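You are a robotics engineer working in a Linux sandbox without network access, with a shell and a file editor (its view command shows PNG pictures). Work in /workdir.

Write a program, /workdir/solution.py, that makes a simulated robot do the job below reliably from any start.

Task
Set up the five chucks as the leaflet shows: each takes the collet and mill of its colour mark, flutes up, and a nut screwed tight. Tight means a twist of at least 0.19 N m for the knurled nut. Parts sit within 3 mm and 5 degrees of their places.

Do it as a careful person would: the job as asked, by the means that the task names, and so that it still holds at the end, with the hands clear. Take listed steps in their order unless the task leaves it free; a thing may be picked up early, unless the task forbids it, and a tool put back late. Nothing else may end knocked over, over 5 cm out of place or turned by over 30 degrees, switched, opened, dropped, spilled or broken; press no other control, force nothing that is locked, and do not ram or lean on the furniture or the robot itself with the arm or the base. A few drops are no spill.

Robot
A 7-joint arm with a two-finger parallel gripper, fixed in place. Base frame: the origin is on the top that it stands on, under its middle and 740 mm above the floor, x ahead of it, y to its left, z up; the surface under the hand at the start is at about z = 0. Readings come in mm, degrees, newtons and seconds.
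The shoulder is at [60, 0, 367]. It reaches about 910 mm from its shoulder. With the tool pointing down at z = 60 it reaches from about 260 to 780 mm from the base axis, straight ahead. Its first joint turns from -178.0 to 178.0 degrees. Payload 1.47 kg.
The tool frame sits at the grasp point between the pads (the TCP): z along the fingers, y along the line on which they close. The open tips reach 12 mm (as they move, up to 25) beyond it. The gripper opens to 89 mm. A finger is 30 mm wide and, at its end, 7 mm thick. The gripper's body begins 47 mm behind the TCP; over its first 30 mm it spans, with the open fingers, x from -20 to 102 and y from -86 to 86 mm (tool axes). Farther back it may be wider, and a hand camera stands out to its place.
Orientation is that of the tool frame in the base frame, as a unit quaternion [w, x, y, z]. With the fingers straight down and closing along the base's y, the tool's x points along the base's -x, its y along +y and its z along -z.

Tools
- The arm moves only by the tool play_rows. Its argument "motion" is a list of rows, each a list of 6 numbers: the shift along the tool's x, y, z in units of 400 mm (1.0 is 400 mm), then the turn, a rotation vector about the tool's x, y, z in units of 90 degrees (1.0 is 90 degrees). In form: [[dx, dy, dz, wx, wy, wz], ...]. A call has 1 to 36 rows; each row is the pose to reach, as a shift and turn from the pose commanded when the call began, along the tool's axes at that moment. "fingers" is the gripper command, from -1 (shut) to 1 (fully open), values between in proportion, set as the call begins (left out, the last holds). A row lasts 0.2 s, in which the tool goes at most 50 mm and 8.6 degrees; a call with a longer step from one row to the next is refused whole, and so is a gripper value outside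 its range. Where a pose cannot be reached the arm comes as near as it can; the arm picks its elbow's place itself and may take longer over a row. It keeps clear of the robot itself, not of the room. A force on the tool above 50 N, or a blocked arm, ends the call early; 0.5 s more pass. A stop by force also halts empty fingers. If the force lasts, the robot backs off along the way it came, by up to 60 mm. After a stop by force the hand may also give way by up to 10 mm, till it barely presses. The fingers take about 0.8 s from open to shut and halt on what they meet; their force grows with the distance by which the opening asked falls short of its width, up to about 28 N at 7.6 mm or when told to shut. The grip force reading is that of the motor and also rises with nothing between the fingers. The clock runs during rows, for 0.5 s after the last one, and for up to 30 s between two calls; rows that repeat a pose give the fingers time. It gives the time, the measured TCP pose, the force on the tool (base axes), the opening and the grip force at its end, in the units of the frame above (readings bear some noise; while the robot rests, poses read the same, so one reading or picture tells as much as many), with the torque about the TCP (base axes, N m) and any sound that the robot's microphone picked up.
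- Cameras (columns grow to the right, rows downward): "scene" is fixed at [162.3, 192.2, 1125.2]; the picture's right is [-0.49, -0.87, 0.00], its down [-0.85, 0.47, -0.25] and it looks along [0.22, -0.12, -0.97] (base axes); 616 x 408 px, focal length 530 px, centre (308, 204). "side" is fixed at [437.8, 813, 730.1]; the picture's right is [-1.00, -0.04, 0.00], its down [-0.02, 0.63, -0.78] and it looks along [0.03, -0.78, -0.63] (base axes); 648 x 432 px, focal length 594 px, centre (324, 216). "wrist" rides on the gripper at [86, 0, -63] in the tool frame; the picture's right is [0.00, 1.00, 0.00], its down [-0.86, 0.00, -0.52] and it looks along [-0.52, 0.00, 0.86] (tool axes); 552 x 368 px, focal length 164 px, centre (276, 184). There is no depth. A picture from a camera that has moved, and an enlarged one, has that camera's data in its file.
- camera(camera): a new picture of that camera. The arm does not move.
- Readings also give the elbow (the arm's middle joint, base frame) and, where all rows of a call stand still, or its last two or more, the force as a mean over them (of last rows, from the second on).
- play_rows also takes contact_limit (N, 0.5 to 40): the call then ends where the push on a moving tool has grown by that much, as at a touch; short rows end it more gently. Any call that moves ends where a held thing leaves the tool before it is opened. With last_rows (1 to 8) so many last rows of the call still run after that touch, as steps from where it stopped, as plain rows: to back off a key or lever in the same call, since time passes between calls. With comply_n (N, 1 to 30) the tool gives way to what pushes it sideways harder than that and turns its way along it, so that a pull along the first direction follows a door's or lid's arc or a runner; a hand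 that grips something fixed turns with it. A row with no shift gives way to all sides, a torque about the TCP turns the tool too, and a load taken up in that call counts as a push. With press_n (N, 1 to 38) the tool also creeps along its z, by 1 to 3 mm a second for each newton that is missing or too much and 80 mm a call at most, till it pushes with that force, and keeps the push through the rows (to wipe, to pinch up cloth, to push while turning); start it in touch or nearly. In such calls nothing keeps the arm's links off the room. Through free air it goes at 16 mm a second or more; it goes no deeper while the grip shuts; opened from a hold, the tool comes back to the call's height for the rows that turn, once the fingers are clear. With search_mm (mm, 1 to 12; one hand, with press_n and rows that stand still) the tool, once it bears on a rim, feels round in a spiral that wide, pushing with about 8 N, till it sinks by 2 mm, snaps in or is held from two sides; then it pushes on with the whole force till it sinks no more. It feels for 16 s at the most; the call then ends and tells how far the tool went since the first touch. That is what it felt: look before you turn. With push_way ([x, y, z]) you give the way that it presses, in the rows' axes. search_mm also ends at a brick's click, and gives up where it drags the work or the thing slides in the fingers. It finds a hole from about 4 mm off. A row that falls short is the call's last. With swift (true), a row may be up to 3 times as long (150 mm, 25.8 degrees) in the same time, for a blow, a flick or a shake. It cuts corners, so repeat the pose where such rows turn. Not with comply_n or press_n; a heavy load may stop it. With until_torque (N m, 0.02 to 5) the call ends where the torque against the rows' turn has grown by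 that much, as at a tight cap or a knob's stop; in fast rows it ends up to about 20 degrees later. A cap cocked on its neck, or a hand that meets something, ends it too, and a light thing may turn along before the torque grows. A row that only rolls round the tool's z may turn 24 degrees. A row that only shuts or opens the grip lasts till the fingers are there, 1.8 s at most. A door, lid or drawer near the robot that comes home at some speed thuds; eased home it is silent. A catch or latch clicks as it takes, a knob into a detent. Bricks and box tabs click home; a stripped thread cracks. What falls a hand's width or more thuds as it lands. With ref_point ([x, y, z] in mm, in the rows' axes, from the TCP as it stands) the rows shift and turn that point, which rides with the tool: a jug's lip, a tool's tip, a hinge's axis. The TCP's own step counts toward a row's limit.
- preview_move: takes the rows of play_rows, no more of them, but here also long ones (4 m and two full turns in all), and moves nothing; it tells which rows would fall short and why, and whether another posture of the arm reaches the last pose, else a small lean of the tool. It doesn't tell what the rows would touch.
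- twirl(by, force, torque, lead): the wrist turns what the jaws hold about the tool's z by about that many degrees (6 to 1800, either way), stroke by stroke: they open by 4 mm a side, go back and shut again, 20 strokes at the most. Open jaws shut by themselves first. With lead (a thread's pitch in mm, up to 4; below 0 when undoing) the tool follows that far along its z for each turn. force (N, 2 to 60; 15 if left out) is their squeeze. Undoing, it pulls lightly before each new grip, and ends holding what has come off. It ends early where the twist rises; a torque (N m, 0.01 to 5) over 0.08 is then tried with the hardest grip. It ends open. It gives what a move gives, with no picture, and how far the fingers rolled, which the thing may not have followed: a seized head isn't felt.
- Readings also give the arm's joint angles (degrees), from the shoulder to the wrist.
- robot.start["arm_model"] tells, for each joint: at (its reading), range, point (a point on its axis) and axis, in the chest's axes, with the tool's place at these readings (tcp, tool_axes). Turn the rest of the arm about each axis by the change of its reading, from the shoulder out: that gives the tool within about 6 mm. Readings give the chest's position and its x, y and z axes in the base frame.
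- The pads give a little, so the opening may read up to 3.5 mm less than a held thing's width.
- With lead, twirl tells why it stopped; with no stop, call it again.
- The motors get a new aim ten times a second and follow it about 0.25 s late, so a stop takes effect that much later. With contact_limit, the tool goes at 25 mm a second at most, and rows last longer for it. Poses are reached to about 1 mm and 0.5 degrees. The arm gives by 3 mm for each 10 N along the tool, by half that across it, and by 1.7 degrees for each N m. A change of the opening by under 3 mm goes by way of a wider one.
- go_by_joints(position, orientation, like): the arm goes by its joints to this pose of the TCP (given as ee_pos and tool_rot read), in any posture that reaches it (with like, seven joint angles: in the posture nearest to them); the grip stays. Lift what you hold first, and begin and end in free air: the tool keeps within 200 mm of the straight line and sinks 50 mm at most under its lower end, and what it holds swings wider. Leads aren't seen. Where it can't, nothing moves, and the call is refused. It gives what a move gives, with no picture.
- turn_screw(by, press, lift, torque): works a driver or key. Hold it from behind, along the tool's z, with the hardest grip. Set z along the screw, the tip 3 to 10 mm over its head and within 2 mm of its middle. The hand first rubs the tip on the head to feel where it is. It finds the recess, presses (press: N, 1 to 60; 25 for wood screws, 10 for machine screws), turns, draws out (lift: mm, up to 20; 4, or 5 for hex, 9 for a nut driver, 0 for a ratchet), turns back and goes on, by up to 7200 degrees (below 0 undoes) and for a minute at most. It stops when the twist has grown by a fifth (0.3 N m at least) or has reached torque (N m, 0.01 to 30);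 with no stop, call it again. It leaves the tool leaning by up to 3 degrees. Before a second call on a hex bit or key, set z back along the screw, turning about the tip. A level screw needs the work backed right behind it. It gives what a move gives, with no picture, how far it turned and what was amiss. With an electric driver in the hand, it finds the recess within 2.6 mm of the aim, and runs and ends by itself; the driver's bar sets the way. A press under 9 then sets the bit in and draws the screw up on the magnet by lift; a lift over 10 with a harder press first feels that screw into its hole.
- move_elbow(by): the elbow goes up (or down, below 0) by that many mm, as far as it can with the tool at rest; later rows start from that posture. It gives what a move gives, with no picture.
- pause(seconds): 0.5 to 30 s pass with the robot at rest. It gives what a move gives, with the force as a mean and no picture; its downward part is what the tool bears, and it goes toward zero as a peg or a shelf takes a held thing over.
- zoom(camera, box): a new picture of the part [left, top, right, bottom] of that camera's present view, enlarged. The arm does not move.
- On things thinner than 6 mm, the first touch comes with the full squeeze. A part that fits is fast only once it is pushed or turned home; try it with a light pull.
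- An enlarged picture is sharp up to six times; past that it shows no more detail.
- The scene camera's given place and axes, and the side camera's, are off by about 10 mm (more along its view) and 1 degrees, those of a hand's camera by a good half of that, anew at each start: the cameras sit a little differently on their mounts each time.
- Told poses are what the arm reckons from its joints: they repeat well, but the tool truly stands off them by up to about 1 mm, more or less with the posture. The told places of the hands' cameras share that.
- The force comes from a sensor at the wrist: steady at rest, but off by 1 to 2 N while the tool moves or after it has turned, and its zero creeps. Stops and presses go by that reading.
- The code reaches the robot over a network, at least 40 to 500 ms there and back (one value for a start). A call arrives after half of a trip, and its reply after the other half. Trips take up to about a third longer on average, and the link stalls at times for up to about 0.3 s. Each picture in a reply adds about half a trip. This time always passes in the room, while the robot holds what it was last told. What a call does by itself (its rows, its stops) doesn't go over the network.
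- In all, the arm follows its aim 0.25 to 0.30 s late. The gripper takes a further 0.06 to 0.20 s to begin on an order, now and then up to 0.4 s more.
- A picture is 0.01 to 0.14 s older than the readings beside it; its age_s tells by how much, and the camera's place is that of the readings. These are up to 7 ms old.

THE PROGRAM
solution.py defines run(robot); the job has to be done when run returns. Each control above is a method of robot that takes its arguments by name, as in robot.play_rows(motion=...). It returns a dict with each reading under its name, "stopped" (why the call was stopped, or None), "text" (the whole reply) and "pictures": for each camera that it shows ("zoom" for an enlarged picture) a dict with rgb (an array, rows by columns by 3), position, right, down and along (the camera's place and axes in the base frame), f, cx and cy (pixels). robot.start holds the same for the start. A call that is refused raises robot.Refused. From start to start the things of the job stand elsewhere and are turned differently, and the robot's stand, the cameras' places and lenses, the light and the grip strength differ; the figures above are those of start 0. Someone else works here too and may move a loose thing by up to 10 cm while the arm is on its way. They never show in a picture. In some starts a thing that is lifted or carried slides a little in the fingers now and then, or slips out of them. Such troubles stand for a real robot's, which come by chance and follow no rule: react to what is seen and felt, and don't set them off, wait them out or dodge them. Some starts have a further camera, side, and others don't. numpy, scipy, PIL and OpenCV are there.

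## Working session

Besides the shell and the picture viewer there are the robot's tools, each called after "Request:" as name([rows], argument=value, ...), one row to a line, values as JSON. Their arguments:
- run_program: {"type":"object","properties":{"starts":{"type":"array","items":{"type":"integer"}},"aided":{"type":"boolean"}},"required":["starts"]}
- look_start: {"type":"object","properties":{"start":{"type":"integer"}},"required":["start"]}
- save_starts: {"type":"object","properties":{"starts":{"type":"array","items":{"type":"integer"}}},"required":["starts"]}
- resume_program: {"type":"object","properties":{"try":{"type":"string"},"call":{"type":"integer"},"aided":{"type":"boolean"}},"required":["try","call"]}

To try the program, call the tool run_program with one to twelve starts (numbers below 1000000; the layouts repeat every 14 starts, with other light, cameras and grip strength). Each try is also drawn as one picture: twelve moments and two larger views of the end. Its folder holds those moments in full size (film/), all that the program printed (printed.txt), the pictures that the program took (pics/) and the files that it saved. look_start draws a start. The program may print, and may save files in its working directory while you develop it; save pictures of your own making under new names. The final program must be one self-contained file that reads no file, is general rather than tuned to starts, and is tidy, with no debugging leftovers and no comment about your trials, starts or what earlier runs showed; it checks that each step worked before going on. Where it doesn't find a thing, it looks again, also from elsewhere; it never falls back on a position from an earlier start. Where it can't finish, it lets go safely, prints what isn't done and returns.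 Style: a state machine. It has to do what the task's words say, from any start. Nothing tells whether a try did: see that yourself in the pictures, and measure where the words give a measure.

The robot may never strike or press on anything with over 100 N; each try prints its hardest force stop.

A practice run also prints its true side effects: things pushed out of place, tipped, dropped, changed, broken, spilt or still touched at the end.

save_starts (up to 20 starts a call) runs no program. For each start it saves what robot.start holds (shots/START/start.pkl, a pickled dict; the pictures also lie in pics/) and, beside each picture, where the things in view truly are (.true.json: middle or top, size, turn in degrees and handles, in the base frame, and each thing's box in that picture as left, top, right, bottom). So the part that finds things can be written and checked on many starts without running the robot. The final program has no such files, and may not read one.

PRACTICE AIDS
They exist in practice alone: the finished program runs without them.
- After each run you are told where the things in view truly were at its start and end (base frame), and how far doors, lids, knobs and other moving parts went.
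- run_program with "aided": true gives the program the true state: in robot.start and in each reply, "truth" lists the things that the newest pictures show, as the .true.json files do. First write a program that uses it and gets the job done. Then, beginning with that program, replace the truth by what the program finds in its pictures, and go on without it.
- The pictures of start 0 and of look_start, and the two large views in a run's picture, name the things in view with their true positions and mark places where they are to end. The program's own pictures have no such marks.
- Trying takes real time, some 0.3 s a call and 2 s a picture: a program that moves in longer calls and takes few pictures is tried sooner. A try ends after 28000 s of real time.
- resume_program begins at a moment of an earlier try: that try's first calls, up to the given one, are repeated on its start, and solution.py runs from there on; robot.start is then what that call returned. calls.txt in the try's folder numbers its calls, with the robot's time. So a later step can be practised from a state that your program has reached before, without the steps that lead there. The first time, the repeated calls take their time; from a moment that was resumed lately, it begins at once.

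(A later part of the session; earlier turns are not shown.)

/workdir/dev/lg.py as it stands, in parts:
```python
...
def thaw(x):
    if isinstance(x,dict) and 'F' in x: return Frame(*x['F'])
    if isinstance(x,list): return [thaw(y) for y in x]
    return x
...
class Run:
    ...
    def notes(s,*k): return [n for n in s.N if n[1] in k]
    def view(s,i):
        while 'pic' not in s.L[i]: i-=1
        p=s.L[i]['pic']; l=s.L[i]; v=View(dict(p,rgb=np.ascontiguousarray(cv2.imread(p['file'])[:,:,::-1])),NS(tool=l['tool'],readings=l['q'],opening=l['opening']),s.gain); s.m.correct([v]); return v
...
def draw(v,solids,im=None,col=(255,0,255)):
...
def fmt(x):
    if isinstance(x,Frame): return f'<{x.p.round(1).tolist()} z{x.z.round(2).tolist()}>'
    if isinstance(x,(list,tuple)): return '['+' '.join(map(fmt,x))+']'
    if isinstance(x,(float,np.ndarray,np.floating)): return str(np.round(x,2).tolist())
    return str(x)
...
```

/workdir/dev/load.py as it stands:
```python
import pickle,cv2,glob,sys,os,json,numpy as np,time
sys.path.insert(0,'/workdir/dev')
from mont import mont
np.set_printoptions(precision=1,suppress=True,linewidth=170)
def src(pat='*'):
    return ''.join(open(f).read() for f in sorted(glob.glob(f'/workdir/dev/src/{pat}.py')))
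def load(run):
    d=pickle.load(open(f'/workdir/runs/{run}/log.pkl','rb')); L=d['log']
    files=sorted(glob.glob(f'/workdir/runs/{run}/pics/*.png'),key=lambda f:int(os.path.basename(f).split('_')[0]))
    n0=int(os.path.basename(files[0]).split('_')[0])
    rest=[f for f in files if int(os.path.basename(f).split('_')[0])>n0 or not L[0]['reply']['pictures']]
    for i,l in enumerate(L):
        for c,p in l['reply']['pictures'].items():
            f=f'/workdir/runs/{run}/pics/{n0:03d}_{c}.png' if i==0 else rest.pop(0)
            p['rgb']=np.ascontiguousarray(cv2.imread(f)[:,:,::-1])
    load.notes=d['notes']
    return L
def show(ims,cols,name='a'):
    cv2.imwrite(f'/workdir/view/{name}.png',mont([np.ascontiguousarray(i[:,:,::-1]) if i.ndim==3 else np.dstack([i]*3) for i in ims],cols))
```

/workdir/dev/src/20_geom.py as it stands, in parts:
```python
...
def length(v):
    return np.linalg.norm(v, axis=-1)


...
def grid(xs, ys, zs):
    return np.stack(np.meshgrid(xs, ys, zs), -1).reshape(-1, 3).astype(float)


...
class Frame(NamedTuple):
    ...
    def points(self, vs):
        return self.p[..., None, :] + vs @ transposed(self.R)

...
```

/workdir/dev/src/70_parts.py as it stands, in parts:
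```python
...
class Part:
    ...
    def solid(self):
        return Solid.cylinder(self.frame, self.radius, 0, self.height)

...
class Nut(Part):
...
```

Request:
run_program(starts=[170,171,172], aided=true)

```text
start 170: the program ran to its end; ended at 2219 s after 1260 calls; force stops 0; side effects: none; picture: runs/021_start170/film.png
truly, at the start (base frame, mm): chuck setting block middle [370.0, -245.0, 46.0], turned 180.0 degrees; red-topped collet middle [501.0, -361.0, 20.0], turned 147.0 degrees; red-banded mill middle [716.0, -217.0, 47.0], turned -173.0 degrees; yellow-topped collet middle [430.0, -351.0, 20.0], turned -168.0 degrees; yellow-banded mill middle [745.0, -439.0, 41.0], turned -173.0 degrees; green-topped collet middle [507.0, -78.0, 20.0], turned -119.0 degrees; green-banded mill middle [731.0, -328.0, 51.0], turned -173.0 degrees; blue-topped collet middle [514.0, -139.0, 20.0], turned -168.0 degrees; blue-banded mill middle [724.0, -272.0, 43.0], turned -173.0 degrees; white-topped collet middle [731.0, -81.0, 20.0], turned -127.0 degrees; white-banded mill middle [738.0, -383.0, 48.0], turned -173.0 degrees; knurled nut middle [266.0, -112.0, 11.0], turned 71.0 degrees; knurled nut middle [10.0, -248.0, 19.0], turned 180.0 degrees; knurled nut middle [109.0, -247.0, 19.0], turned 166.0 degrees; knurled nut middle [-102.0, -290.0, 11.0], turned -79.0 degrees; knurled nut middle [87.0, -429.0, 15.0], turned -157.0 degrees
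truly, at the end (base frame, mm): chuck setting block middle [370.0, -245.0, 46.0], turned 180.0 degrees; red-topped collet middle [534.0, -245.0, 82.0], turned 163.0 degrees; red-banded mill middle [534.0, -245.0, 104.0], turned 179.0 degrees; yellow-topped collet middle [452.0, -245.0, 82.0], turned 42.0 degrees; yellow-banded mill middle [451.0, -246.0, 98.0], turned 180.0 degrees; green-topped collet middle [370.0, -246.0, 82.0], turned -115.0 degrees; green-banded mill middle [370.0, -246.0, 108.0], turned 172.0 degrees; blue-topped collet middle [206.0, -246.0, 82.0], turned 147.0 degrees; blue-banded mill middle [288.0, -245.0, 100.0], turned -151.0 degrees; white-topped collet middle [288.0, -245.0, 82.0], turned 172.0 degrees; white-banded mill middle [94.0, -342.0, 15.0], turned 72.0 degrees; knurled nut middle [534.0, -245.0, 92.0], turned -142.0 degrees; knurled nut middle [370.0, -245.0, 92.0], turned 39.0 degrees; knurled nut middle [109.0, -247.0, 19.0], turned 166.0 degrees; knurled nut middle [452.0, -245.0, 92.0], turned 118.0 degrees; knurled nut middle [288.0, -245.0, 92.0], turned -58.0 degrees
faked block collet of the blue chuck
grasp: the fingers did not close on the collet of the yellow chuck
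grasp: the fingers did not close on the collet of the yellow chuck
carry: a move by the joints ended early (the held thing left the tool; the commanded pose is now the measured one)
faked block mill of the blue chuck
carry: the mill of the white chuck has left the fingers
shove: the hand cannot get round the mill of the white chuck
approach: the mill of the white chuck is not where it was
approach: the nut of the blue chuck rests otherwise than was thought
carry: the nut of the blue chuck has left the fingers
tighten: on purpose
faked block nut of the green chuck
nudge: the hand cannot get round the nut of the red chuck
not done: the mill of the white chuck
not done: the nut of the white chuck
calls 1261 wall 2991 cpu 620 MB 388

start 171: the program ran to its end; ended at 1893 s after 1046 calls; force stops 0; side effects: none; picture: runs/021_start171/film.png
truly, at the start (base frame, mm): chuck setting block middle [298.0, 133.0, 46.0], turned -51.0 degrees; red-topped collet middle [777.0, 188.0, 20.0], turned -73.0 degrees; red-banded mill middle [571.0, 304.0, 47.0], turned -132.0 degrees; yellow-topped collet middle [365.0, 297.0, 20.0], turned -103.0 degrees; yellow-banded mill middle [738.0, 154.0, 41.0], turned -132.0 degrees; green-topped collet middle [500.0, 124.0, 20.0], turned -10.0 degrees; green-banded mill middle [654.0, 229.0, 51.0], turned -132.0 degrees; blue-topped collet middle [817.0, -52.0, 20.0], turned -102.0 degrees; blue-banded mill middle [613.0, 267.0, 43.0], turned -132.0 degrees; white-topped collet middle [803.0, 34.0, 20.0], turned -107.0 degrees; white-banded mill middle [696.0, 192.0, 48.0], turned -132.0 degrees; knurled nut middle [176.0, -18.0, 11.0], turned -103.0 degrees; knurled nut middle [189.0, -350.0, 19.0],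 turned -77.0 degrees; knurled nut middle [200.0, -205.0, 19.0], turned -137.0 degrees; knurled nut middle [265.0, -84.0, 11.0], turned -11.0 degrees; knurled nut middle [313.0, -190.0, 11.0], turned -65.0 degrees
truly, at the end (base frame, mm): chuck setting block middle [298.0, 133.0, 46.0], turned -51.0 degrees; red-topped collet middle [196.0, 261.0, 82.0], turned 11.0 degrees; red-banded mill middle [196.0, 262.0, 104.0], turned -93.0 degrees; yellow-topped collet middle [349.0, 68.0, 82.0], turned -165.0 degrees; yellow-banded mill middle [368.0, 257.0, 4.0], turned -2.0 degrees; green-topped collet middle [299.0, 133.0, 82.0], turned 17.0 degrees; green-banded mill middle [335.0, -398.0, 46.0], turned 167.0 degrees; blue-topped collet middle [246.0, 198.0, 82.0], turned 159.0 degrees; blue-banded mill middle [65.0, 162.0, 5.0], turned -22.0 degrees; white-topped collet middle [401.0, 4.0, 82.0], turned -63.0 degrees; white-banded mill middle [268.0, -36.0, 7.0], turned -139.0 degrees; knurled nut middle [176.0, -18.0, 11.0], turned -103.0 degrees; knurled nut middle [238.0, 204.0, 94.0], turned -139.0 degrees; knurled nut middle [200.0, -205.0, 19.0], turned -137.0 degrees; knurled nut middle [265.0, -84.0, 11.0], turned -11.0 degrees; knurled nut middle [405.0, 290.0, 11.0], turned 55.0 degrees
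grasp: the fingers did not close on the collet of the green chuck
faked block collet of the yellow chuck
faked block mill of the blue chuck
carry: a move by the joints ended early (the held thing left the tool; the commanded pose is now the measured one)
insert: the mill of the blue chuck does not go home
insert: the mill of the blue chuck does not go home
map: the block is not in sight
insert: the mill of the green chuck does not go home
map: the block is not in sight
insert: the mill of the white chuck does not go home
insert: the mill of the white chuck does not go home
insert: the mill of the white chuck does not go home
map: the block is not in sight
insert: the mill of the yellow chuck does not go home
map: the block is not in sight
insert: the mill of the blue chuck does not go home
map: the block is not in sight
insert: the mill of the blue chuck does not go home
park: the mill of the blue chuck had to be set down again
insert: the mill of the white chuck does not go home
insert: the mill of the white chuck does not go home
map: the block is not in sight
insert: the mill of the green chuck does not go home
map: the block is not in sight
insert: the mill of the green chuck does not go home
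approach: the mill of the yellow chuck is not where it was
map: the block is not in sight
insert: the mill of the yellow chuck does not go home
insert: the mill of the blue chuck does not go home
map: the block is not in sight
insert: the mill of the green chuck does not go home
map: the block is not in sight
park: the mill of the green chuck had to be set down again
insert: the mill of the yellow chuck does not go home
insert: the mill of the yellow chuck does not go home
insert: the mill of the yellow chuck does not go home
park: the mill of the yellow chuck had to be set down again
insert: the mill of the white chuck does not go home
insert: the mill of the white chuck does not go home
map: the block is not in sight
tighten: the nut of the blue chuck binds before it is down
map: the block is not in sight
not done: the mill of the yellow chuck
not done: the mill of the green chuck
not done: the nut of the red chuck
not done: the nut of the yellow chuck
not done: the nut of the green chuck
not done: the nut of the blue chuck
not done: the nut of the white chuck
calls 1047 wall 2865 cpu 257 MB 282

start 172: the program ran to its end; ended at 2011 s after 1042 calls; force stops 0; side effects: none; picture: runs/021_start172/film.png
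truly, at the start (base frame, mm): chuck setting block middle [400.0, 64.0, 46.0], turned -136.0 degrees; red-topped collet middle [517.0, 0.0, 20.0], turned 40.0 degrees; red-banded mill middle [624.0, 337.0, 47.0], turned -135.0 degrees; yellow-topped collet middle [534.0, 448.0, 20.0], turned -3.0 degrees; yellow-banded mill middle [783.0, 179.0, 41.0], turned -135.0 degrees; green-topped collet middle [789.0, 20.0, 20.0], turned 90.0 degrees; green-banded mill middle [704.0, 258.0, 51.0], turned -135.0 degrees; blue-topped collet middle [624.0, 102.0, 20.0], turned 10.0 degrees; blue-banded mill middle [664.0, 298.0, 43.0], turned -135.0 degrees; white-topped collet middle [849.0, 263.0, 20.0], turned 50.0 degrees; white-banded mill middle [743.0, 219.0, 48.0], turned -135.0 degrees; knurled nut middle [175.0, -105.0, 19.0], turned -134.0 degrees; knurled nut middle [188.0, 70.0, 11.0], turned -125.0 degrees; knurled nut middle [369.0, -294.0, 11.0], turned 103.0 degrees; knurled nut middle [399.0, -96.0, 11.0], turned -30.0 degrees; knurled nut middle [272.0, -322.0, 16.0], turned 125.0 degrees
truly, at the end (base frame, mm): chuck setting block middle [400.0, 64.0, 46.0], turned -136.0 degrees; red-topped collet middle [518.0, 178.0, 82.0], turned 74.0 degrees; red-banded mill middle [518.0, 178.0, 104.0], turned -143.0 degrees; yellow-topped collet middle [459.0, 121.0, 82.0], turned 15.0 degrees; yellow-banded mill middle [459.0, 121.0, 98.0], turned -135.0 degrees; green-topped collet middle [399.0, 64.0, 82.0], turned 73.0 degrees; green-banded mill middle [399.0, 64.0, 108.0], turned -173.0 degrees; blue-topped collet middle [341.0, 7.0, 82.0], turned -6.0 degrees; blue-banded mill middle [341.0, 6.0, 100.0], turned -151.0 degrees; white-topped collet middle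 [282.0, -51.0, 82.0], turned 143.0 degrees; white-banded mill middle [282.0, -51.0, 105.0], turned -145.0 degrees; knurled nut middle [341.0, 7.0, 96.0], turned 69.0 degrees; knurled nut middle [517.0, 178.0, 91.0], turned 29.0 degrees; knurled nut middle [282.0, -51.0, 91.0], turned -31.0 degrees; knurled nut middle [459.0, 121.0, 91.0], turned 96.0 degrees; knurled nut middle [400.0, 64.0, 92.0], turned -86.0 degrees
grasp: the fingers did not close on the collet of the blue chuck
approach: the collet of the blue chuck is not where it was
faked block collet of the yellow chuck
map: the block is not in sight
verify: the collet of the yellow chuck does not sit right
nudge: the hand cannot get round the collet of the yellow chuck
faked block mill of the blue chuck
verify: the mill of the white chuck does not sit right
tighten: on purpose
approach: the nut of the green chuck rests otherwise than was thought
faked block nut of the green chuck
park: the nut of the blue chuck has left the fingers
park: the nut of the blue chuck has left the fingers
approach: the nut of the blue chuck rests otherwise than was thought
park: the nut of the blue chuck has left the fingers
approach: the nut of the blue chuck is not where it was
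not done: the nut of the blue chuck
calls 1043 wall 2746 cpu 399 MB 343
```

```bash
cd /workdir/dev; cat > /tmp/a.py <<'E'
from y1 import *
for s in ('021_170','021_171','021_172'):
    R=Run(s); print(s)
    for n in R.notes('labels'): print(fmt(n))
import glob
rows=[]
for f in sorted(glob.glob('/workdir/runs/0*/log.pkl')):
    N=pickle.load(open(f,'rb'))['notes']
    L=[n for n in N if n[1]=='labels']
    if L and int(f.split('/')[3][:3])>=14: rows.append((f.split('/')[3][-3:],[round(min(n[2]),2) for n in L]))
print(rows)
E
./py /tmp/a.py
```

```text
021_170
[19 labels [0.79 0.82 0.91 0.85 0.83]]
[34 labels [0.91 0.96 0.98 0.96 0.93]]
[107 labels [0.79 0.86 0.66 0.03 0.52]]
[273 labels [0.94 0.91 0.91 0.82 0.84]]
[372 labels [0.94 0.86 0.71 0.63 0.61]]
[472 labels [0.89 0.87 0.91 0.85 0.81]]
[529 labels [0.93 0.84 0.91 0.82 0.83]]
[692 labels [0.94 0.83 0.91 0.86 0.83]]
[793 labels [0.94 0.84 0.91 0.86 0.83]]
[898 labels [0.94 0.84 0.91 0.87 0.78]]
[1044 labels [0.94 0.71 0.23 0.28 0.01]]
[1134 labels [0.94 0.65 0.77 0.88 0.8]]
021_171
[18 labels [0.73 0.77 0.76 0.76 0.91]]
[30 labels [0.92 0.95 0.9 0.91 0.98]]
[121 labels [0.0 0.0 0.83 0.82 0.31]]
[358 labels [0.34 0.0 0.41 0.0 0.0]]
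[387 labels [0.33 0.0 0.42 0.0 0.0]]
[474 labels [0.0 0.91 0.0 0.0 0.0]]
[504 labels [0.61 0.0 0.0 0.0 0.0]]
[553 labels [0.0 0.0 0.0 0.58 0.88]]
[626 labels [0.83 0.0 0.0 0.0 0.0]]
[673 labels [0.26 0.0 0.4 0.0 0.0]]
[736 labels [0.47 0.0 0.0 0.0 0.0]]
[817 labels [0.34 0.0 0.41 0.0 0.0]]
[847 labels [0.34 0.0 0.41 0.0 0.0]]
[975 labels [0.0 0.91 0.0 0.0 0.0]]
[1041 labels [0.0 0.91 0.0 0.0 0.0]]
021_172
[19 labels [0.83 0.84 0.92 0.82 0.69]]
[33 labels [0.93 0.93 0.97 0.93 0.88]]
[141 labels [0.84 0.06 0.08 0.75 0.0]]
[185 labels [0.91 0.84 0.58 0.86 0.71]]
[388 labels [0.0 0.95 0.77 0.62 0.38]]
[505 labels [0.91 0.94 0.92 0.81 0.95]]
[705 labels [0.91 0.82 0.11 0.57 0.44]]Traceback (most recent call last):
  File "/tmp/a.py", line 8, in <module>
    N=pickle.load(open(f,'rb'))['notes']
      ~~~~~~~~~~~~~~~~~~~~~~~~~^^^^^^^^^
TypeError: list indices must be integers or slices, not str
```

```bash
cd /workdir/dev; cat > /tmp/a.py <<'E'
from y1 import *
for s in ('020_154','020_156','020_157','020_162','020_164','020_166','021_170'):
    R=Run(s); N=R.notes('bench'); b0=N[0][2]
    print(s,[float(length(n[2].points(grid((-164,164),[0],[0]))-b0.points(grid((-164,164),[0],[0]))).max().round(1)) for n in N[1:]])
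for s in ('021_170','021_172'):
    R=Run(s); print(s)
    T=[n[0] for n in R.notes('trouble') if 'close' in n[3] or 'nut' in n[3]]
    for n in R.notes('trouble','locate','examine','option'):
        if any(-16<n[0]-t<14 for t in T): print(fmt(n))
E
./py /tmp/a.py
```

```text
020_154 [0.7, 0.5, 0.2, 0.3, 0.6]
020_156 [0.7, 0.4]
020_157 [0.2, 0.4]
020_162 [0.3, 0.3]
020_164 [0.6]
020_166 [0.6, 0.7, 0.4, 0.3, 0.4, 0.7]
021_170 [0.5, 0.4, 0.5, 0.6, 0.7, 0.3, 0.4, 0.6, 0.7, 0.6]
021_170
[160 option 0 0 0 False 0.0]
[163 locate collet yellow <[428.6, -352.0, -0.0] z[-0.0, 0.0, 1.0]> 1.0 1.0]
[167 trouble GRASP the fingers did not close on the collet of the yellow chuck]
[177 examine collet yellow <[329.0, -321.6, 34.3] z[0.8, -0.58, 0.15]> 0.88 0 [428.61, -351.99, 34.0] 3]
[177 option -43.5 0 0 False 8.85]
[177 option 61.5 3.5 0 False 7.52]
[181 locate collet yellow <[329.1, -323.2, 34.3] z[0.83, -0.54, 0.15]> 1.0 0.38]
[185 trouble GRASP the fingers did not close on the collet of the yellow chuck]
[195 examine collet yellow <[349.5, -337.2, 0.1] z[-0.0, 0.0, 1.0]> 1.16 0 [357.22, -341.75, 39.35] 3]
[195 option 0 0 0 False 0.0]
[198 locate collet red <[499.9, -362.1, 0.0] z[-0.0, 0.0, 1.0]> 1.0 1.0]
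[917 option 0 0 0 False 1.6]
[922 locate nut blue <[85.4, -425.2, 3.2] z[0.01, -0.22, 0.98]> 0.91 0.49]
[922 trouble APPROACH the nut of the blue chuck rests otherwise than was thought]
[924 option 0 0 0 True 13.5]
[928 locate nut blue <[85.8, -426.5, 4.6] z[0.0, -0.2, 0.98]> 0.85 0.68]
[941 option 0 0 0 False 0.36]
[944 locate nut blue <[39.3, -500.7, 0.0] z[-0.0, -0.0, 1.0]> 0.97 0.58]
[951 trouble CARRY the nut of the blue chuck has left the fingers]
[960 examine nut blue <[36.8, -500.3, -0.1] z[0.0, -0.0, 1.0]> 1.13 0 [39.55, -500.68, 30.0] 3]
[960 option 0 0 0 False 0.36]
[963 locate nut yellow <[-103.1, -289.9, -0.0] z[-0.0, -0.0, 1.0]> 1.0 0.72]
[1111 trouble NUDGE the hand cannot get round the nut of the red chuck]
[1116 examine nut red <[741.7, -719.2, 72.4] z[-0.0, 0.0, -1.0]> 0.18 0 [737.0, -690.0, 11.0] 1]
021_172
[76 option 0 0 0 False 0.0]
[80 locate collet blue <[623.2, 103.8, -0.0] z[-0.0, -0.0, 1.0]> 1.0 1.0]
[84 trouble GRASP the fingers did not close on the collet of the blue chuck]
[94 examine collet blue <[536.0, 68.3, 29.7] z[0.98, -0.15, 0.15]> 0.77 0 [623.18, 103.79, 34.0] 3]
[94 option -61.5 3.5 0 False 13.03]
[651 option 0 0 0 False 3.42]
[655 locate nut green <[270.0, -318.2, 3.3] z[0.17, -0.17, 0.97]> 1.0 0.61]
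[655 trouble APPROACH the nut of the green chuck rests otherwise than was thought]
[657 option 0 0 0 True 12.86]
[660 locate nut green <[271.4, -319.7, 5.3] z[0.16, -0.14, 0.98]> 0.94 0.75]
[859 option -10 0 0 True 26.38]
[859 option -20 0 0 True 18.85]
[859 option -30 0 0 True 18.54]
[863 locate nut blue <[175.5, -105.0, 7.7] z[-0.0, 0.0, 1.0]> 0.94 0.6]
[870 trouble PARK the nut of the blue chuck has left the fingers]
[880 examine nut blue <[180.6, -112.9, 11.0] z[0.06, -0.1, 0.99]> 0.88 0 [203.5, -116.95, 30.0] 3]
[880 option -10 0 0 True 18.48]
[880 option -20 0 0 True 16.1]
[883 locate nut blue <[179.4, -111.8, 9.8] z[0.07, -0.1, 0.99]> 0.99 0.72]
[890 trouble PARK the nut of the blue chuck has left the fingers]
[901 examine nut blue <[180.3, -123.3, 11.1] z[0.02, -0.13, 0.99]> 0.89 0 [202.01, -126.69, 30.0] 3]
[901 option -10 0 0 True 26.92]
[901 option -20 0 0 True 19.81]
[901 option -30 0 0 True 18.98]
[967 locate nut blue <[178.9, -122.6, 9.6] z[0.04, -0.12, 0.99]> 1.0 0.7]
[978 option 0 0 0 False 0.53]
[981 locate nut blue <[271.9, -236.3, 9.8] z[-0.08, -0.06, 1.0]> 0.89 0.92]
[981 trouble APPROACH the nut of the blue chuck rests otherwise than was thought]
[983 option 0 0 0 True 12.24]
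[986 locate nut blue <[272.6, -235.8, 9.8] z[-0.09, -0.06, 0.99]> 0.96 0.85]
[993 trouble PARK the nut of the blue chuck has left the fingers]
[1001 examine nut blue <[264.9, -239.9, 11.4] z[-0.12, -0.05, 0.99]> 0.86 0 [266.85, -240.71, 30.0] 3]
[1001 option 0 0 0 True 12.5]
[1004 locate nut blue <[264.7, -239.0, 10.2] z[-0.1, -0.06, 0.99]> 0.99 0.9]
[1015 option 0 0 0 False 0.51]
[1018 locate nut blue <[254.8, -243.7, 0.0] z[0.0, -0.0, 1.0]> 0.73 0.29]
[1018 trouble APPROACH the nut of the blue chuck is not where it was]
[1026 examine nut blue <[257.2, -249.7, 8.2] z[0.0, -0.0, 1.0]> 0.98 0 [257.57, -249.88, 11.0] 3]
[1026 option 0 0 0 False 0.17]
[1029 locate nut blue <[257.2, -249.7, 8.2] z[0.0, -0.0, 1.0]> 0.94 0.85]
```

```bash
cd /workdir/dev; python lg.py 021_172 862 871 | cut -c1-260; python lg.py 021_172 883 891 | cut -c1-260;  python lg.py 021_172 986 994 | cut -c1-260; python lg.py 021_170 944 952 | cut -c1-260; cat > /tmp/a.py <<'E'
from y1 import *
R=Run('021_172'); ims=[]
for n in R.notes('locate','examine'):
    if n[0] in (863,880,883,901,986,1001):
        p=Nut('blue'); p.frame=n[4]
        ims.append(draw(R.view(n[0]-1),[p.solid()]))
show(ims,3)
E
./py /tmp/a.py
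```

```text
862 zoom {'box': [216, 116, 338, 197]} -> 
  # ['state', 'GRASP', 'nut of the blue chuck']
863 play_rows {'m': (1, [0.3, -0.3, -0.2, 0.0, -0.0, 0.0])} ->  [207.5, -119.3, 104.3] F [-0.2, 0.8, -0.2] o 66.3 [-60.   3.  26. 160.  -8.  48.  -3.]
864 play_rows {'contact_limit': 5, 'm': (2, [-0.0, 0.0, 60.0, 0.0, 0.0, 0.0])} ->  [179.6, -107.6, 52.4] F [0.1, 0.1, 0.0] o 66.3 [-60.  14.  20. 163. -22.  35.   6.]
865 play_rows {'contact_limit': 5, 'm': (1, [6.0, -0.0, 10.4, 0.0, 0.0, 0.0])} ->  [179.8, -107.1, 40.3] F [0.1, 0.2, 0.3] o 66.3 [-58.  18.  17. 162. -25.  33.   9.]
866 play_rows {'fingers': -1.0, 'm': (1, [0.0, 0.0, 0.0, 0.0, 0.0, 0.0])} ->  [179.9, -106.9, 40.4] F [0.1, -0.1, -0.1] o 53.3 [-58.  18.  17. 162. -25.  33.   9.]
867 play_rows {'m': (1, [-6.0, 0.0, -10.4, 0.0, 0.0, 0.0])} ->  [179.8, -106.5, 52.2] F [0.2, 0.0, -1.5] o 53.3 [-59.  14.  20. 163. -22.  35.   6.]
868 play_rows {'m': (4, [0.0, -0.0, -60.0, 0.0, 0.0, 0.0])} ->  [207.9, -119.4, 104.5] F [0.1, 0.3, -0.1] o 0.0 [-59.   3.  24. 159.  -8.  48.  -3.] stopped in row 4: the held thing left the tool; the commanded pose is now the measured one
869 play_rows {'m': (1, [-0.2, 0.4, 0.7, -0.0, -0.0, 0.1])} ->  [207.8, -119.4, 104.4] F [0.3, 0.1, -0.2] o 0.0 [-59.   3.  24. 159.  -8.  48.  -3.]
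  # ['state', 'PARK', 'nut of the blue chuck']
  # ['trouble', 'PARK', 'the nut of the blue chuck has left the fingers']
  # ['state', 'RECOVER', 'nut of the blue chuck']
870 pause {'seconds': 0.5} ->  [207.8, -119.4, 104.5] F [-0.1, -0.1, -0.2] o 0.0 [-59.   3.  24. 159.  -8.  48.  -3.]
  # ['state', 'GRASP', 'nut of the blue chuck']
883 play_rows {'m': (1, [-0.7, -0.5, 1.6, -0.0, -0.0, 0.0])} ->  [205.2, -130.6, 108.1] F [-0.3, 0.0, 0.2] o 65.5 [-14.  -1. -26. 162.  -5.  45. -12.]
884 play_rows {'contact_limit': 5, 'm': (2, [0.0, 0.0, 60.0, 0.0, 0.0, 0.0])} ->  [183.9, -116.5, 54.4] F [0.1, 0.0, 0.0] o 65.5 [-10.  12. -26. 165.   7.  30. -21.]
885 play_rows {'contact_limit': 5, 'm': (1, [5.1, 0.8, 10.8, 0.0, 0.0, 0.0])} ->  [184.1, -116.3, 42.6] F [0.0, -0.1, -0.1] o 65.5 [-12.  16. -23. 164.  11.  27. -23.]
886 play_rows {'fingers': -1.0, 'm': (1, [0.0, 0.0, 0.0, 0.0, 0.0, 0.0])} ->  [184.0, -116.2, 42.7] F [0.0, 0.1, 0.4] o 53.6 [-12.  16. -23. 164.  11.  27. -23.]
887 play_rows {'m': (1, [-5.1, -0.8, -10.8, 0.0, 0.0, 0.0])} ->  [183.7, -116.4, 54.0] F [0.1, 0.0, -1.8] o 53.6 [-10.  12. -26. 165.   7.  30. -21.]
888 play_rows {'m': (3, [0.0, -0.0, -60.0, 0.0, 0.0, 0.0])} ->  [205.5, -130.5, 108.8] F [-0.2, -0.1, -0.3] o 0.0 [ -9.  -2. -31. 162.  -6.  45. -11.] stopped in row 3: the held thing left the tool; the commanded pose is now the measured one
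889 play_rows {'m': (1, [0.3, 0.2, 0.4, 0.1, -0.1, -0.2])} ->  [205.5, -130.5, 108.8] F [-0.1, -0.1, 0.0] o 0.0 [ -9.  -2. -31. 162.  -6.  45. -11.]
  # ['state', 'PARK', 'nut of the blue chuck']
  # ['trouble', 'PARK', 'the nut of the blue chuck has left the fingers']
  # ['state', 'RECOVER', 'nut of the blue chuck']
890 pause {'seconds': 0.5} ->  [205.5, -130.5, 108.8] F [0.0, 0.1, -0.1] o 0.0 [ -9.  -2. -31. 162.  -6.  45. -11.]
  # ['state', 'GRASP', 'nut of the blue chuck']
986 play_rows {'m': (1, [-0.3, -0.8, 0.1, -0.0, -0.0, -0.0])} ->  [264.9, -241.8, 114.3] F [0.1, -0.3, -0.2] o 66.0 [-50.   1.   0. 160.  16.  20.  10.]
987 play_rows {'contact_limit': 5, 'm': (2, [0.0, -0.0, 60.0, 0.0, 0.0, 0.0])} ->  [269.6, -237.7, 54.3] F [-0.1, 0.0, 0.3] o 66.0 [-57.  16.  10. 158.  25.   6.   4.]
988 play_rows {'contact_limit': 5, 'm': (1, [0.5, 1.1, 11.9, 0.0, 0.0, 0.0])} ->  [269.7, -238.0, 42.4] F [0.0, -0.1, 0.1] o 66.0 [-58.  19.  11. 157.  26.   4.   2.]
989 play_rows {'fingers': -1.0, 'm': (1, [0.0, 0.0, 0.0, 0.0, 0.0, 0.0])} ->  [269.7, -237.9, 42.5] F [0.0, 0.1, 0.2] o 52.8 [-59.  19.  12. 157.  26.   4.   2.]
990 play_rows {'m': (1, [-0.5, -1.1, -11.9, 0.0, 0.0, 0.0])} ->  [268.9, -238.3, 55.3] F [-0.8, 1.1, 6.2] o 44.7 [-57.  16.  10. 158.  25.   7.   3.]
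991 play_rows {'m': (4, [0.0, 0.0, -60.0, 0.0, 0.0, 0.0])} ->  [270.2, -239.3, 58.5] F [0.0, 0.1, 0.1] o 0.0 [-58.  15.  11. 158.  26.   7.   2.] stopped in row 2: the held thing left the tool; the commanded pose is now the measured one
992 play_rows {'m': (3, [-0.6, 0.7, -56.0, -0.4, -0.3, 0.0])} ->  [264.5, -241.5, 113.3] F [-0.1, 0.1, -0.2] o 0.0 [-55.   1.   5. 160.  17.  20.   9.]
  # ['state', 'PARK', 'nut of the blue chuck']
  # ['trouble', 'PARK', 'the nut of the blue chuck has left the fingers']
  # ['state', 'RECOVER', 'nut of the blue chuck']
993 pause {'seconds': 0.5} ->  [264.4, -242.2, 114.1] F [-0.2, 0.0, 0.0] o 0.0 [-55.   1.   5. 160.  17.  20.   9.]
  # ['state', 'GRASP', 'nut of the blue chuck']
944 play_rows {'m': (1, [0.8, 0.6, -0.0, -0.0, -0.0, -0.0])} ->  [40.0, -500.6, 104.9] F [0.0, -0.2, 0.0] o 66.0 [-93.  27.   1. 121.  -0.  32.   1.]
945 play_rows {'contact_limit': 5, 'm': (2, [0.0, 0.0, 60.0, 0.0, 0.0, 0.0])} ->  [40.2, -501.2, 44.5] F [0.1, 0.1, 0.2] o 66.0 [-92.  36.   0. 120.   0.  24.   1.]
946 play_rows {'contact_limit': 5, 'm': (1, [0.0, 0.0, 12.0, 0.0, 0.0, 0.0])} ->  [40.5, -501.0, 32.7] F [-0.2, 0.1, -0.5] o 66.0 [-92.  38.   0. 119.   0.  23.   1.]
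947 play_rows {'fingers': -1.0, 'm': (1, [0.0, 0.0, 0.0, 0.0, 0.0, 0.0])} ->  [40.6, -501.0, 32.8] F [-0.1, 0.0, 0.1] o 52.8 [-92.  38.   0. 119.   0.  23.   1.]
948 play_rows {'m': (1, [0.0, 0.0, -12.0, 0.0, 0.0, 0.0])} ->  [40.5, -500.2, 43.7] F [-0.1, 0.6, -1.5] o 52.8 [-92.  36.   0. 120.   0.  24.   1.]
949 play_rows {'m': (3, [0.0, -0.0, -60.0, 0.0, 0.0, 0.0])} ->  [40.6, -501.1, 104.9] F [0.0, 0.1, -0.2] o 0.0 [-92.  27.  -0. 121.   1.  32.   1.] stopped in row 3: the held thing left the tool; the commanded pose is now the measured one
950 play_rows {'m': (1, [-0.1, 0.2, 0.4, -0.2, 0.1, 0.1])} ->  [40.5, -501.0, 104.8] F [-0.2, 0.0, -0.2] o 0.0 [-92.  27.  -0. 121.   1.  32.   1.]
  # ['state', 'CARRY', 'nut of the blue chuck']
  # ['trouble', 'CARRY', 'the nut of the blue chuck has left the fingers']
  # ['state', 'RECOVER', 'nut of the blue chuck']
951 pause {'seconds': 0.5} ->  [40.5, -501.0, 104.8] F [-0.2, 0.1, -0.1] o 0.0 [-92.  27.  -0. 121.   1.  32.   1.]
```

View /workdir/view/a.png

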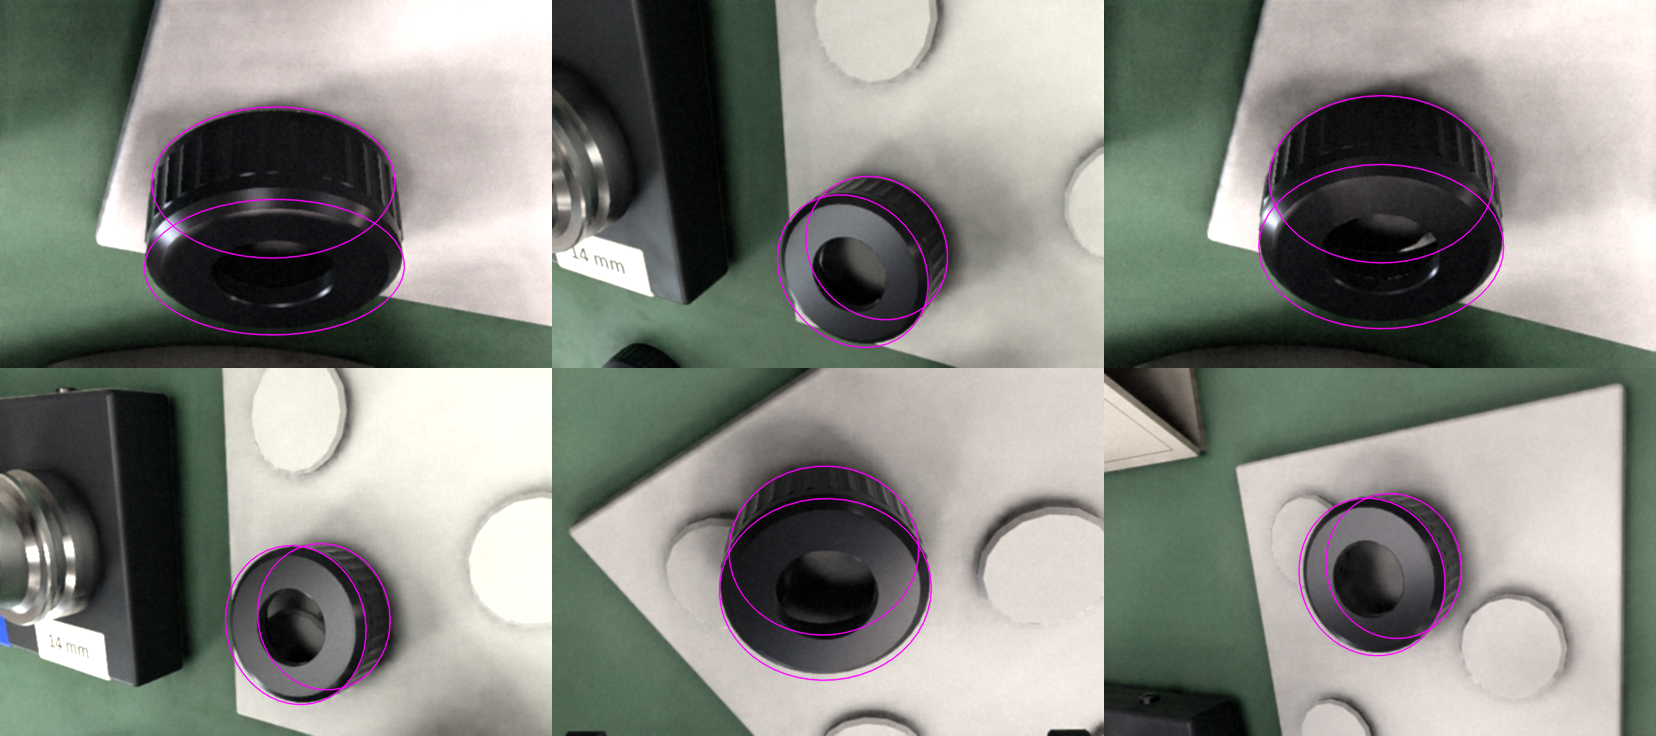

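```bash
cd /workdir/dev; cat > /tmp/a.py <<'E'
from y1 import *
import glob
for f in sorted(glob.glob('/workdir/runs/0*/log.pkl')):
    if int(f.split('/')[3][:3])<17: continue
    N=thaw(pickle.load(open(f,'rb'))['notes'])
    F=[round(float(n[2]),2) for n in N if n[1]=='fixture']
    Bn=[n for n in N if n[1]=='bench']
    print(f.split('/')[3][-3:],F[:6],'min',min(F),[len(n[3]) for n in Bn],[int(length(n[3][-1].p-Bn[0][3][-1].p)) for n in Bn])
R=Run('021_172')
for n in R.notes('bench','fixture'): print(fmt(n))
E
./py /tmp/a.py
```

```text
140 [0.6, 0.81, 0.68, 0.62, 0.83, 0.65] min 0.6 [3] [0]
141 [0.51, 0.78, 0.58, 0.56, 0.83, 0.64] min 0.51 [3] [0]
142 [0.6, 0.77, 0.72, 0.64, 0.76, 0.72] min 0.6 [3] [0]
143 [0.57, 0.79, 0.72, 0.57, 0.81, 0.76] min 0.57 [3, 4] [0, 0]
144 [0.62, 0.84, 0.7, 0.61, 0.82, 0.71] min 0.61 [3] [0]
145 [0.54, 0.73, 0.67, 0.57, 0.81, 0.68] min 0.54 [3, 4, 4, 4, 4, 4] [0, 6, 6, 6, 6, 6]
146 [0.54, 0.85, 0.52, 0.6, 0.84, 0.58] min 0.52 [3] [0]
147 [0.45, 0.77, 0.55, 0.43, 0.7, 0.49] min 0.43 [3, 4, 4, 4, 4, 4, 4] [0, 2, 1, 1, 1, 2, 0]
148 [0.53, 0.72, 0.72, 0.61, 0.72, 0.69] min 0.53 [3] [0]
149 [0.56, 0.83, 0.69, 0.58, 0.84, 0.71] min 0.56 [3] [0]
150 [0.55, 0.8, 0.72, 0.58, 0.78, 0.69] min 0.55 [3] [0]
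151 [0.56, 0.75, 0.66, 0.57, 0.83, 0.65] min 0.56 [3] [0]
152 [0.53, 0.74, 0.61, 0.57, 0.8, 0.66] min 0.53 [3] [0]
153 [0.56, 0.71, 0.53, 0.67, 0.77, 0.55] min 0.53 [3, 4, 4, 4, 4, 4] [0, 2, 1, 7, 2, 6]
147 [0.47, 0.75, 0.54, 0.6, 0.84, 0.72] min 0.47 [3] [0]
154 [0.55, 0.83, 0.62, 0.62, 0.83, 0.66] min 0.55 [3, 4, 4, 4, 4, 4] [0, 1, 7, 2, 2, 2]
156 [0.6, 0.76, 0.59, 0.63, 0.73, 0.68] min 0.59 [3, 4, 4] [0, 0, 0]
157 [0.58, 0.78, 0.64, 0.54, 0.82, 0.76] min 0.54 [3, 4, 4] [0, 1, 6]
162 [0.58, 0.78, 0.69, 0.6, 0.75, 0.69] min 0.58 [3, 4, 4] [0, 1, 1]
164 [0.49, 0.72, 0.62, 0.56, 0.76, 0.72] min 0.49 [3, 4] [0, 0]
166 [0.55, 0.86, 0.67, 0.61, 0.8, 0.79] min 0.55 [3, 4, 4, 4, 4, 4, 4] [0, 0, 0, 1, 1, 1, 1]
170 [0.58, 0.68, 0.66, 0.63, 0.76, 0.67] min 0.3 [3, 4, 4, 4, 4, 4, 4, 4, 4, 4, 4] [0, 1, 1, 79, 3, 1, 0, 1, 1, 7, 1]
171 [0.52, 0.78, 0.68, 0.55, 0.81, 0.76] min 0.36 [3, 4] [0, 0]
172 [0.6, 0.71, 0.77, 0.62, 0.81, 0.78] min 0.29 [3, 4, 4, 4, 4] [0, 1, 4, 1, 306]
[19 fixture 0.6000000238418579]
[19 fixture 0.7099999785423279]
[19 fixture 0.7699999809265137]
[33 fixture 0.6200000047683716]
[33 fixture 0.8100000023841858]
[33 fixture 0.7799999713897705]
[37 bench <[400.3, 64.4, 0.0] z[0.0, 0.0, 1.0]> [<[587.7, -137.5, 0.0] z[0.0, 0.0, 1.0]> <[676.1, 232.0, 0.0] z[0.0, 0.0, 1.0]> <[209.2, -193.5, 0.0] z[0.0, 0.0, 1.0]>]]
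[141 fixture 0.6600000262260437]
[185 fixture 0.6299999952316284]
[185 fixture 0.8299999833106995]
[185 fixture 0.7799999713897705]
[190 bench <[400.8, 64.1, 0.0] z[0.0, 0.0, 1.0]> [<[587.9, -137.3, 0.0] z[0.0, 0.0, 1.0]> <[675.6, 231.3, 0.0] z[0.0, 0.0, 1.0]> <[675.6, 231.3, 0.0] z[0.0, 0.0, 1.0]> <[210.5, -192.3, 0.0] z[0.0, 0.0, 1.0]>]]
[388 fixture 0.6499999761581421]
[388 fixture 0.8500000238418579]
[388 fixture 0.5600000023841858]
[397 bench <[459.2, 121.0, 0.0] z[0.0, 0.0, 1.0]> [<[586.9, -138.2, 0.0] z[0.0, 0.0, 1.0]> <[675.6, 230.7, 0.0] z[0.0, 0.0, 1.0]> <[675.6, 230.7, 0.0] z[0.0, 0.0, 1.0]> <[212.9, -196.3, 0.0] z[0.0, 0.0, 1.0]>]]
[505 fixture 0.6200000047683716]
[505 fixture 0.8399999737739563]
[505 fixture 0.7799999713897705]
[510 bench <[400.6, 64.1, 0.0] z[0.0, 0.0, 1.0]> [<[587.1, -137.9, 0.0] z[0.0, 0.0, 1.0]> <[675.6, 230.4, 0.0] z[0.0, 0.0, 1.0]> <[675.6, 230.4, 0.0] z[0.0, 0.0, 1.0]> <[210.2, -194.3, 0.0] z[0.0, 0.0, 1.0]>]]
[705 fixture 0.6499999761581421]
[705 fixture 0.8600000143051147]
[705 fixture 0.28999999165534973]
[713 bench <[400.9, 63.9, 0.0] z[0.0, 0.0, 1.0]> [<[587.1, -138.0, 0.0] z[0.0, 0.0, 1.0]> <[675.8, 231.4, 0.0] z[0.0, 0.0, 1.0]> <[675.8, 231.4, 0.0] z[0.0, 0.0, 1.0]> <[-3.1, -413.8, 0.0] z[0.0, 0.0, 1.0]>]]
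```

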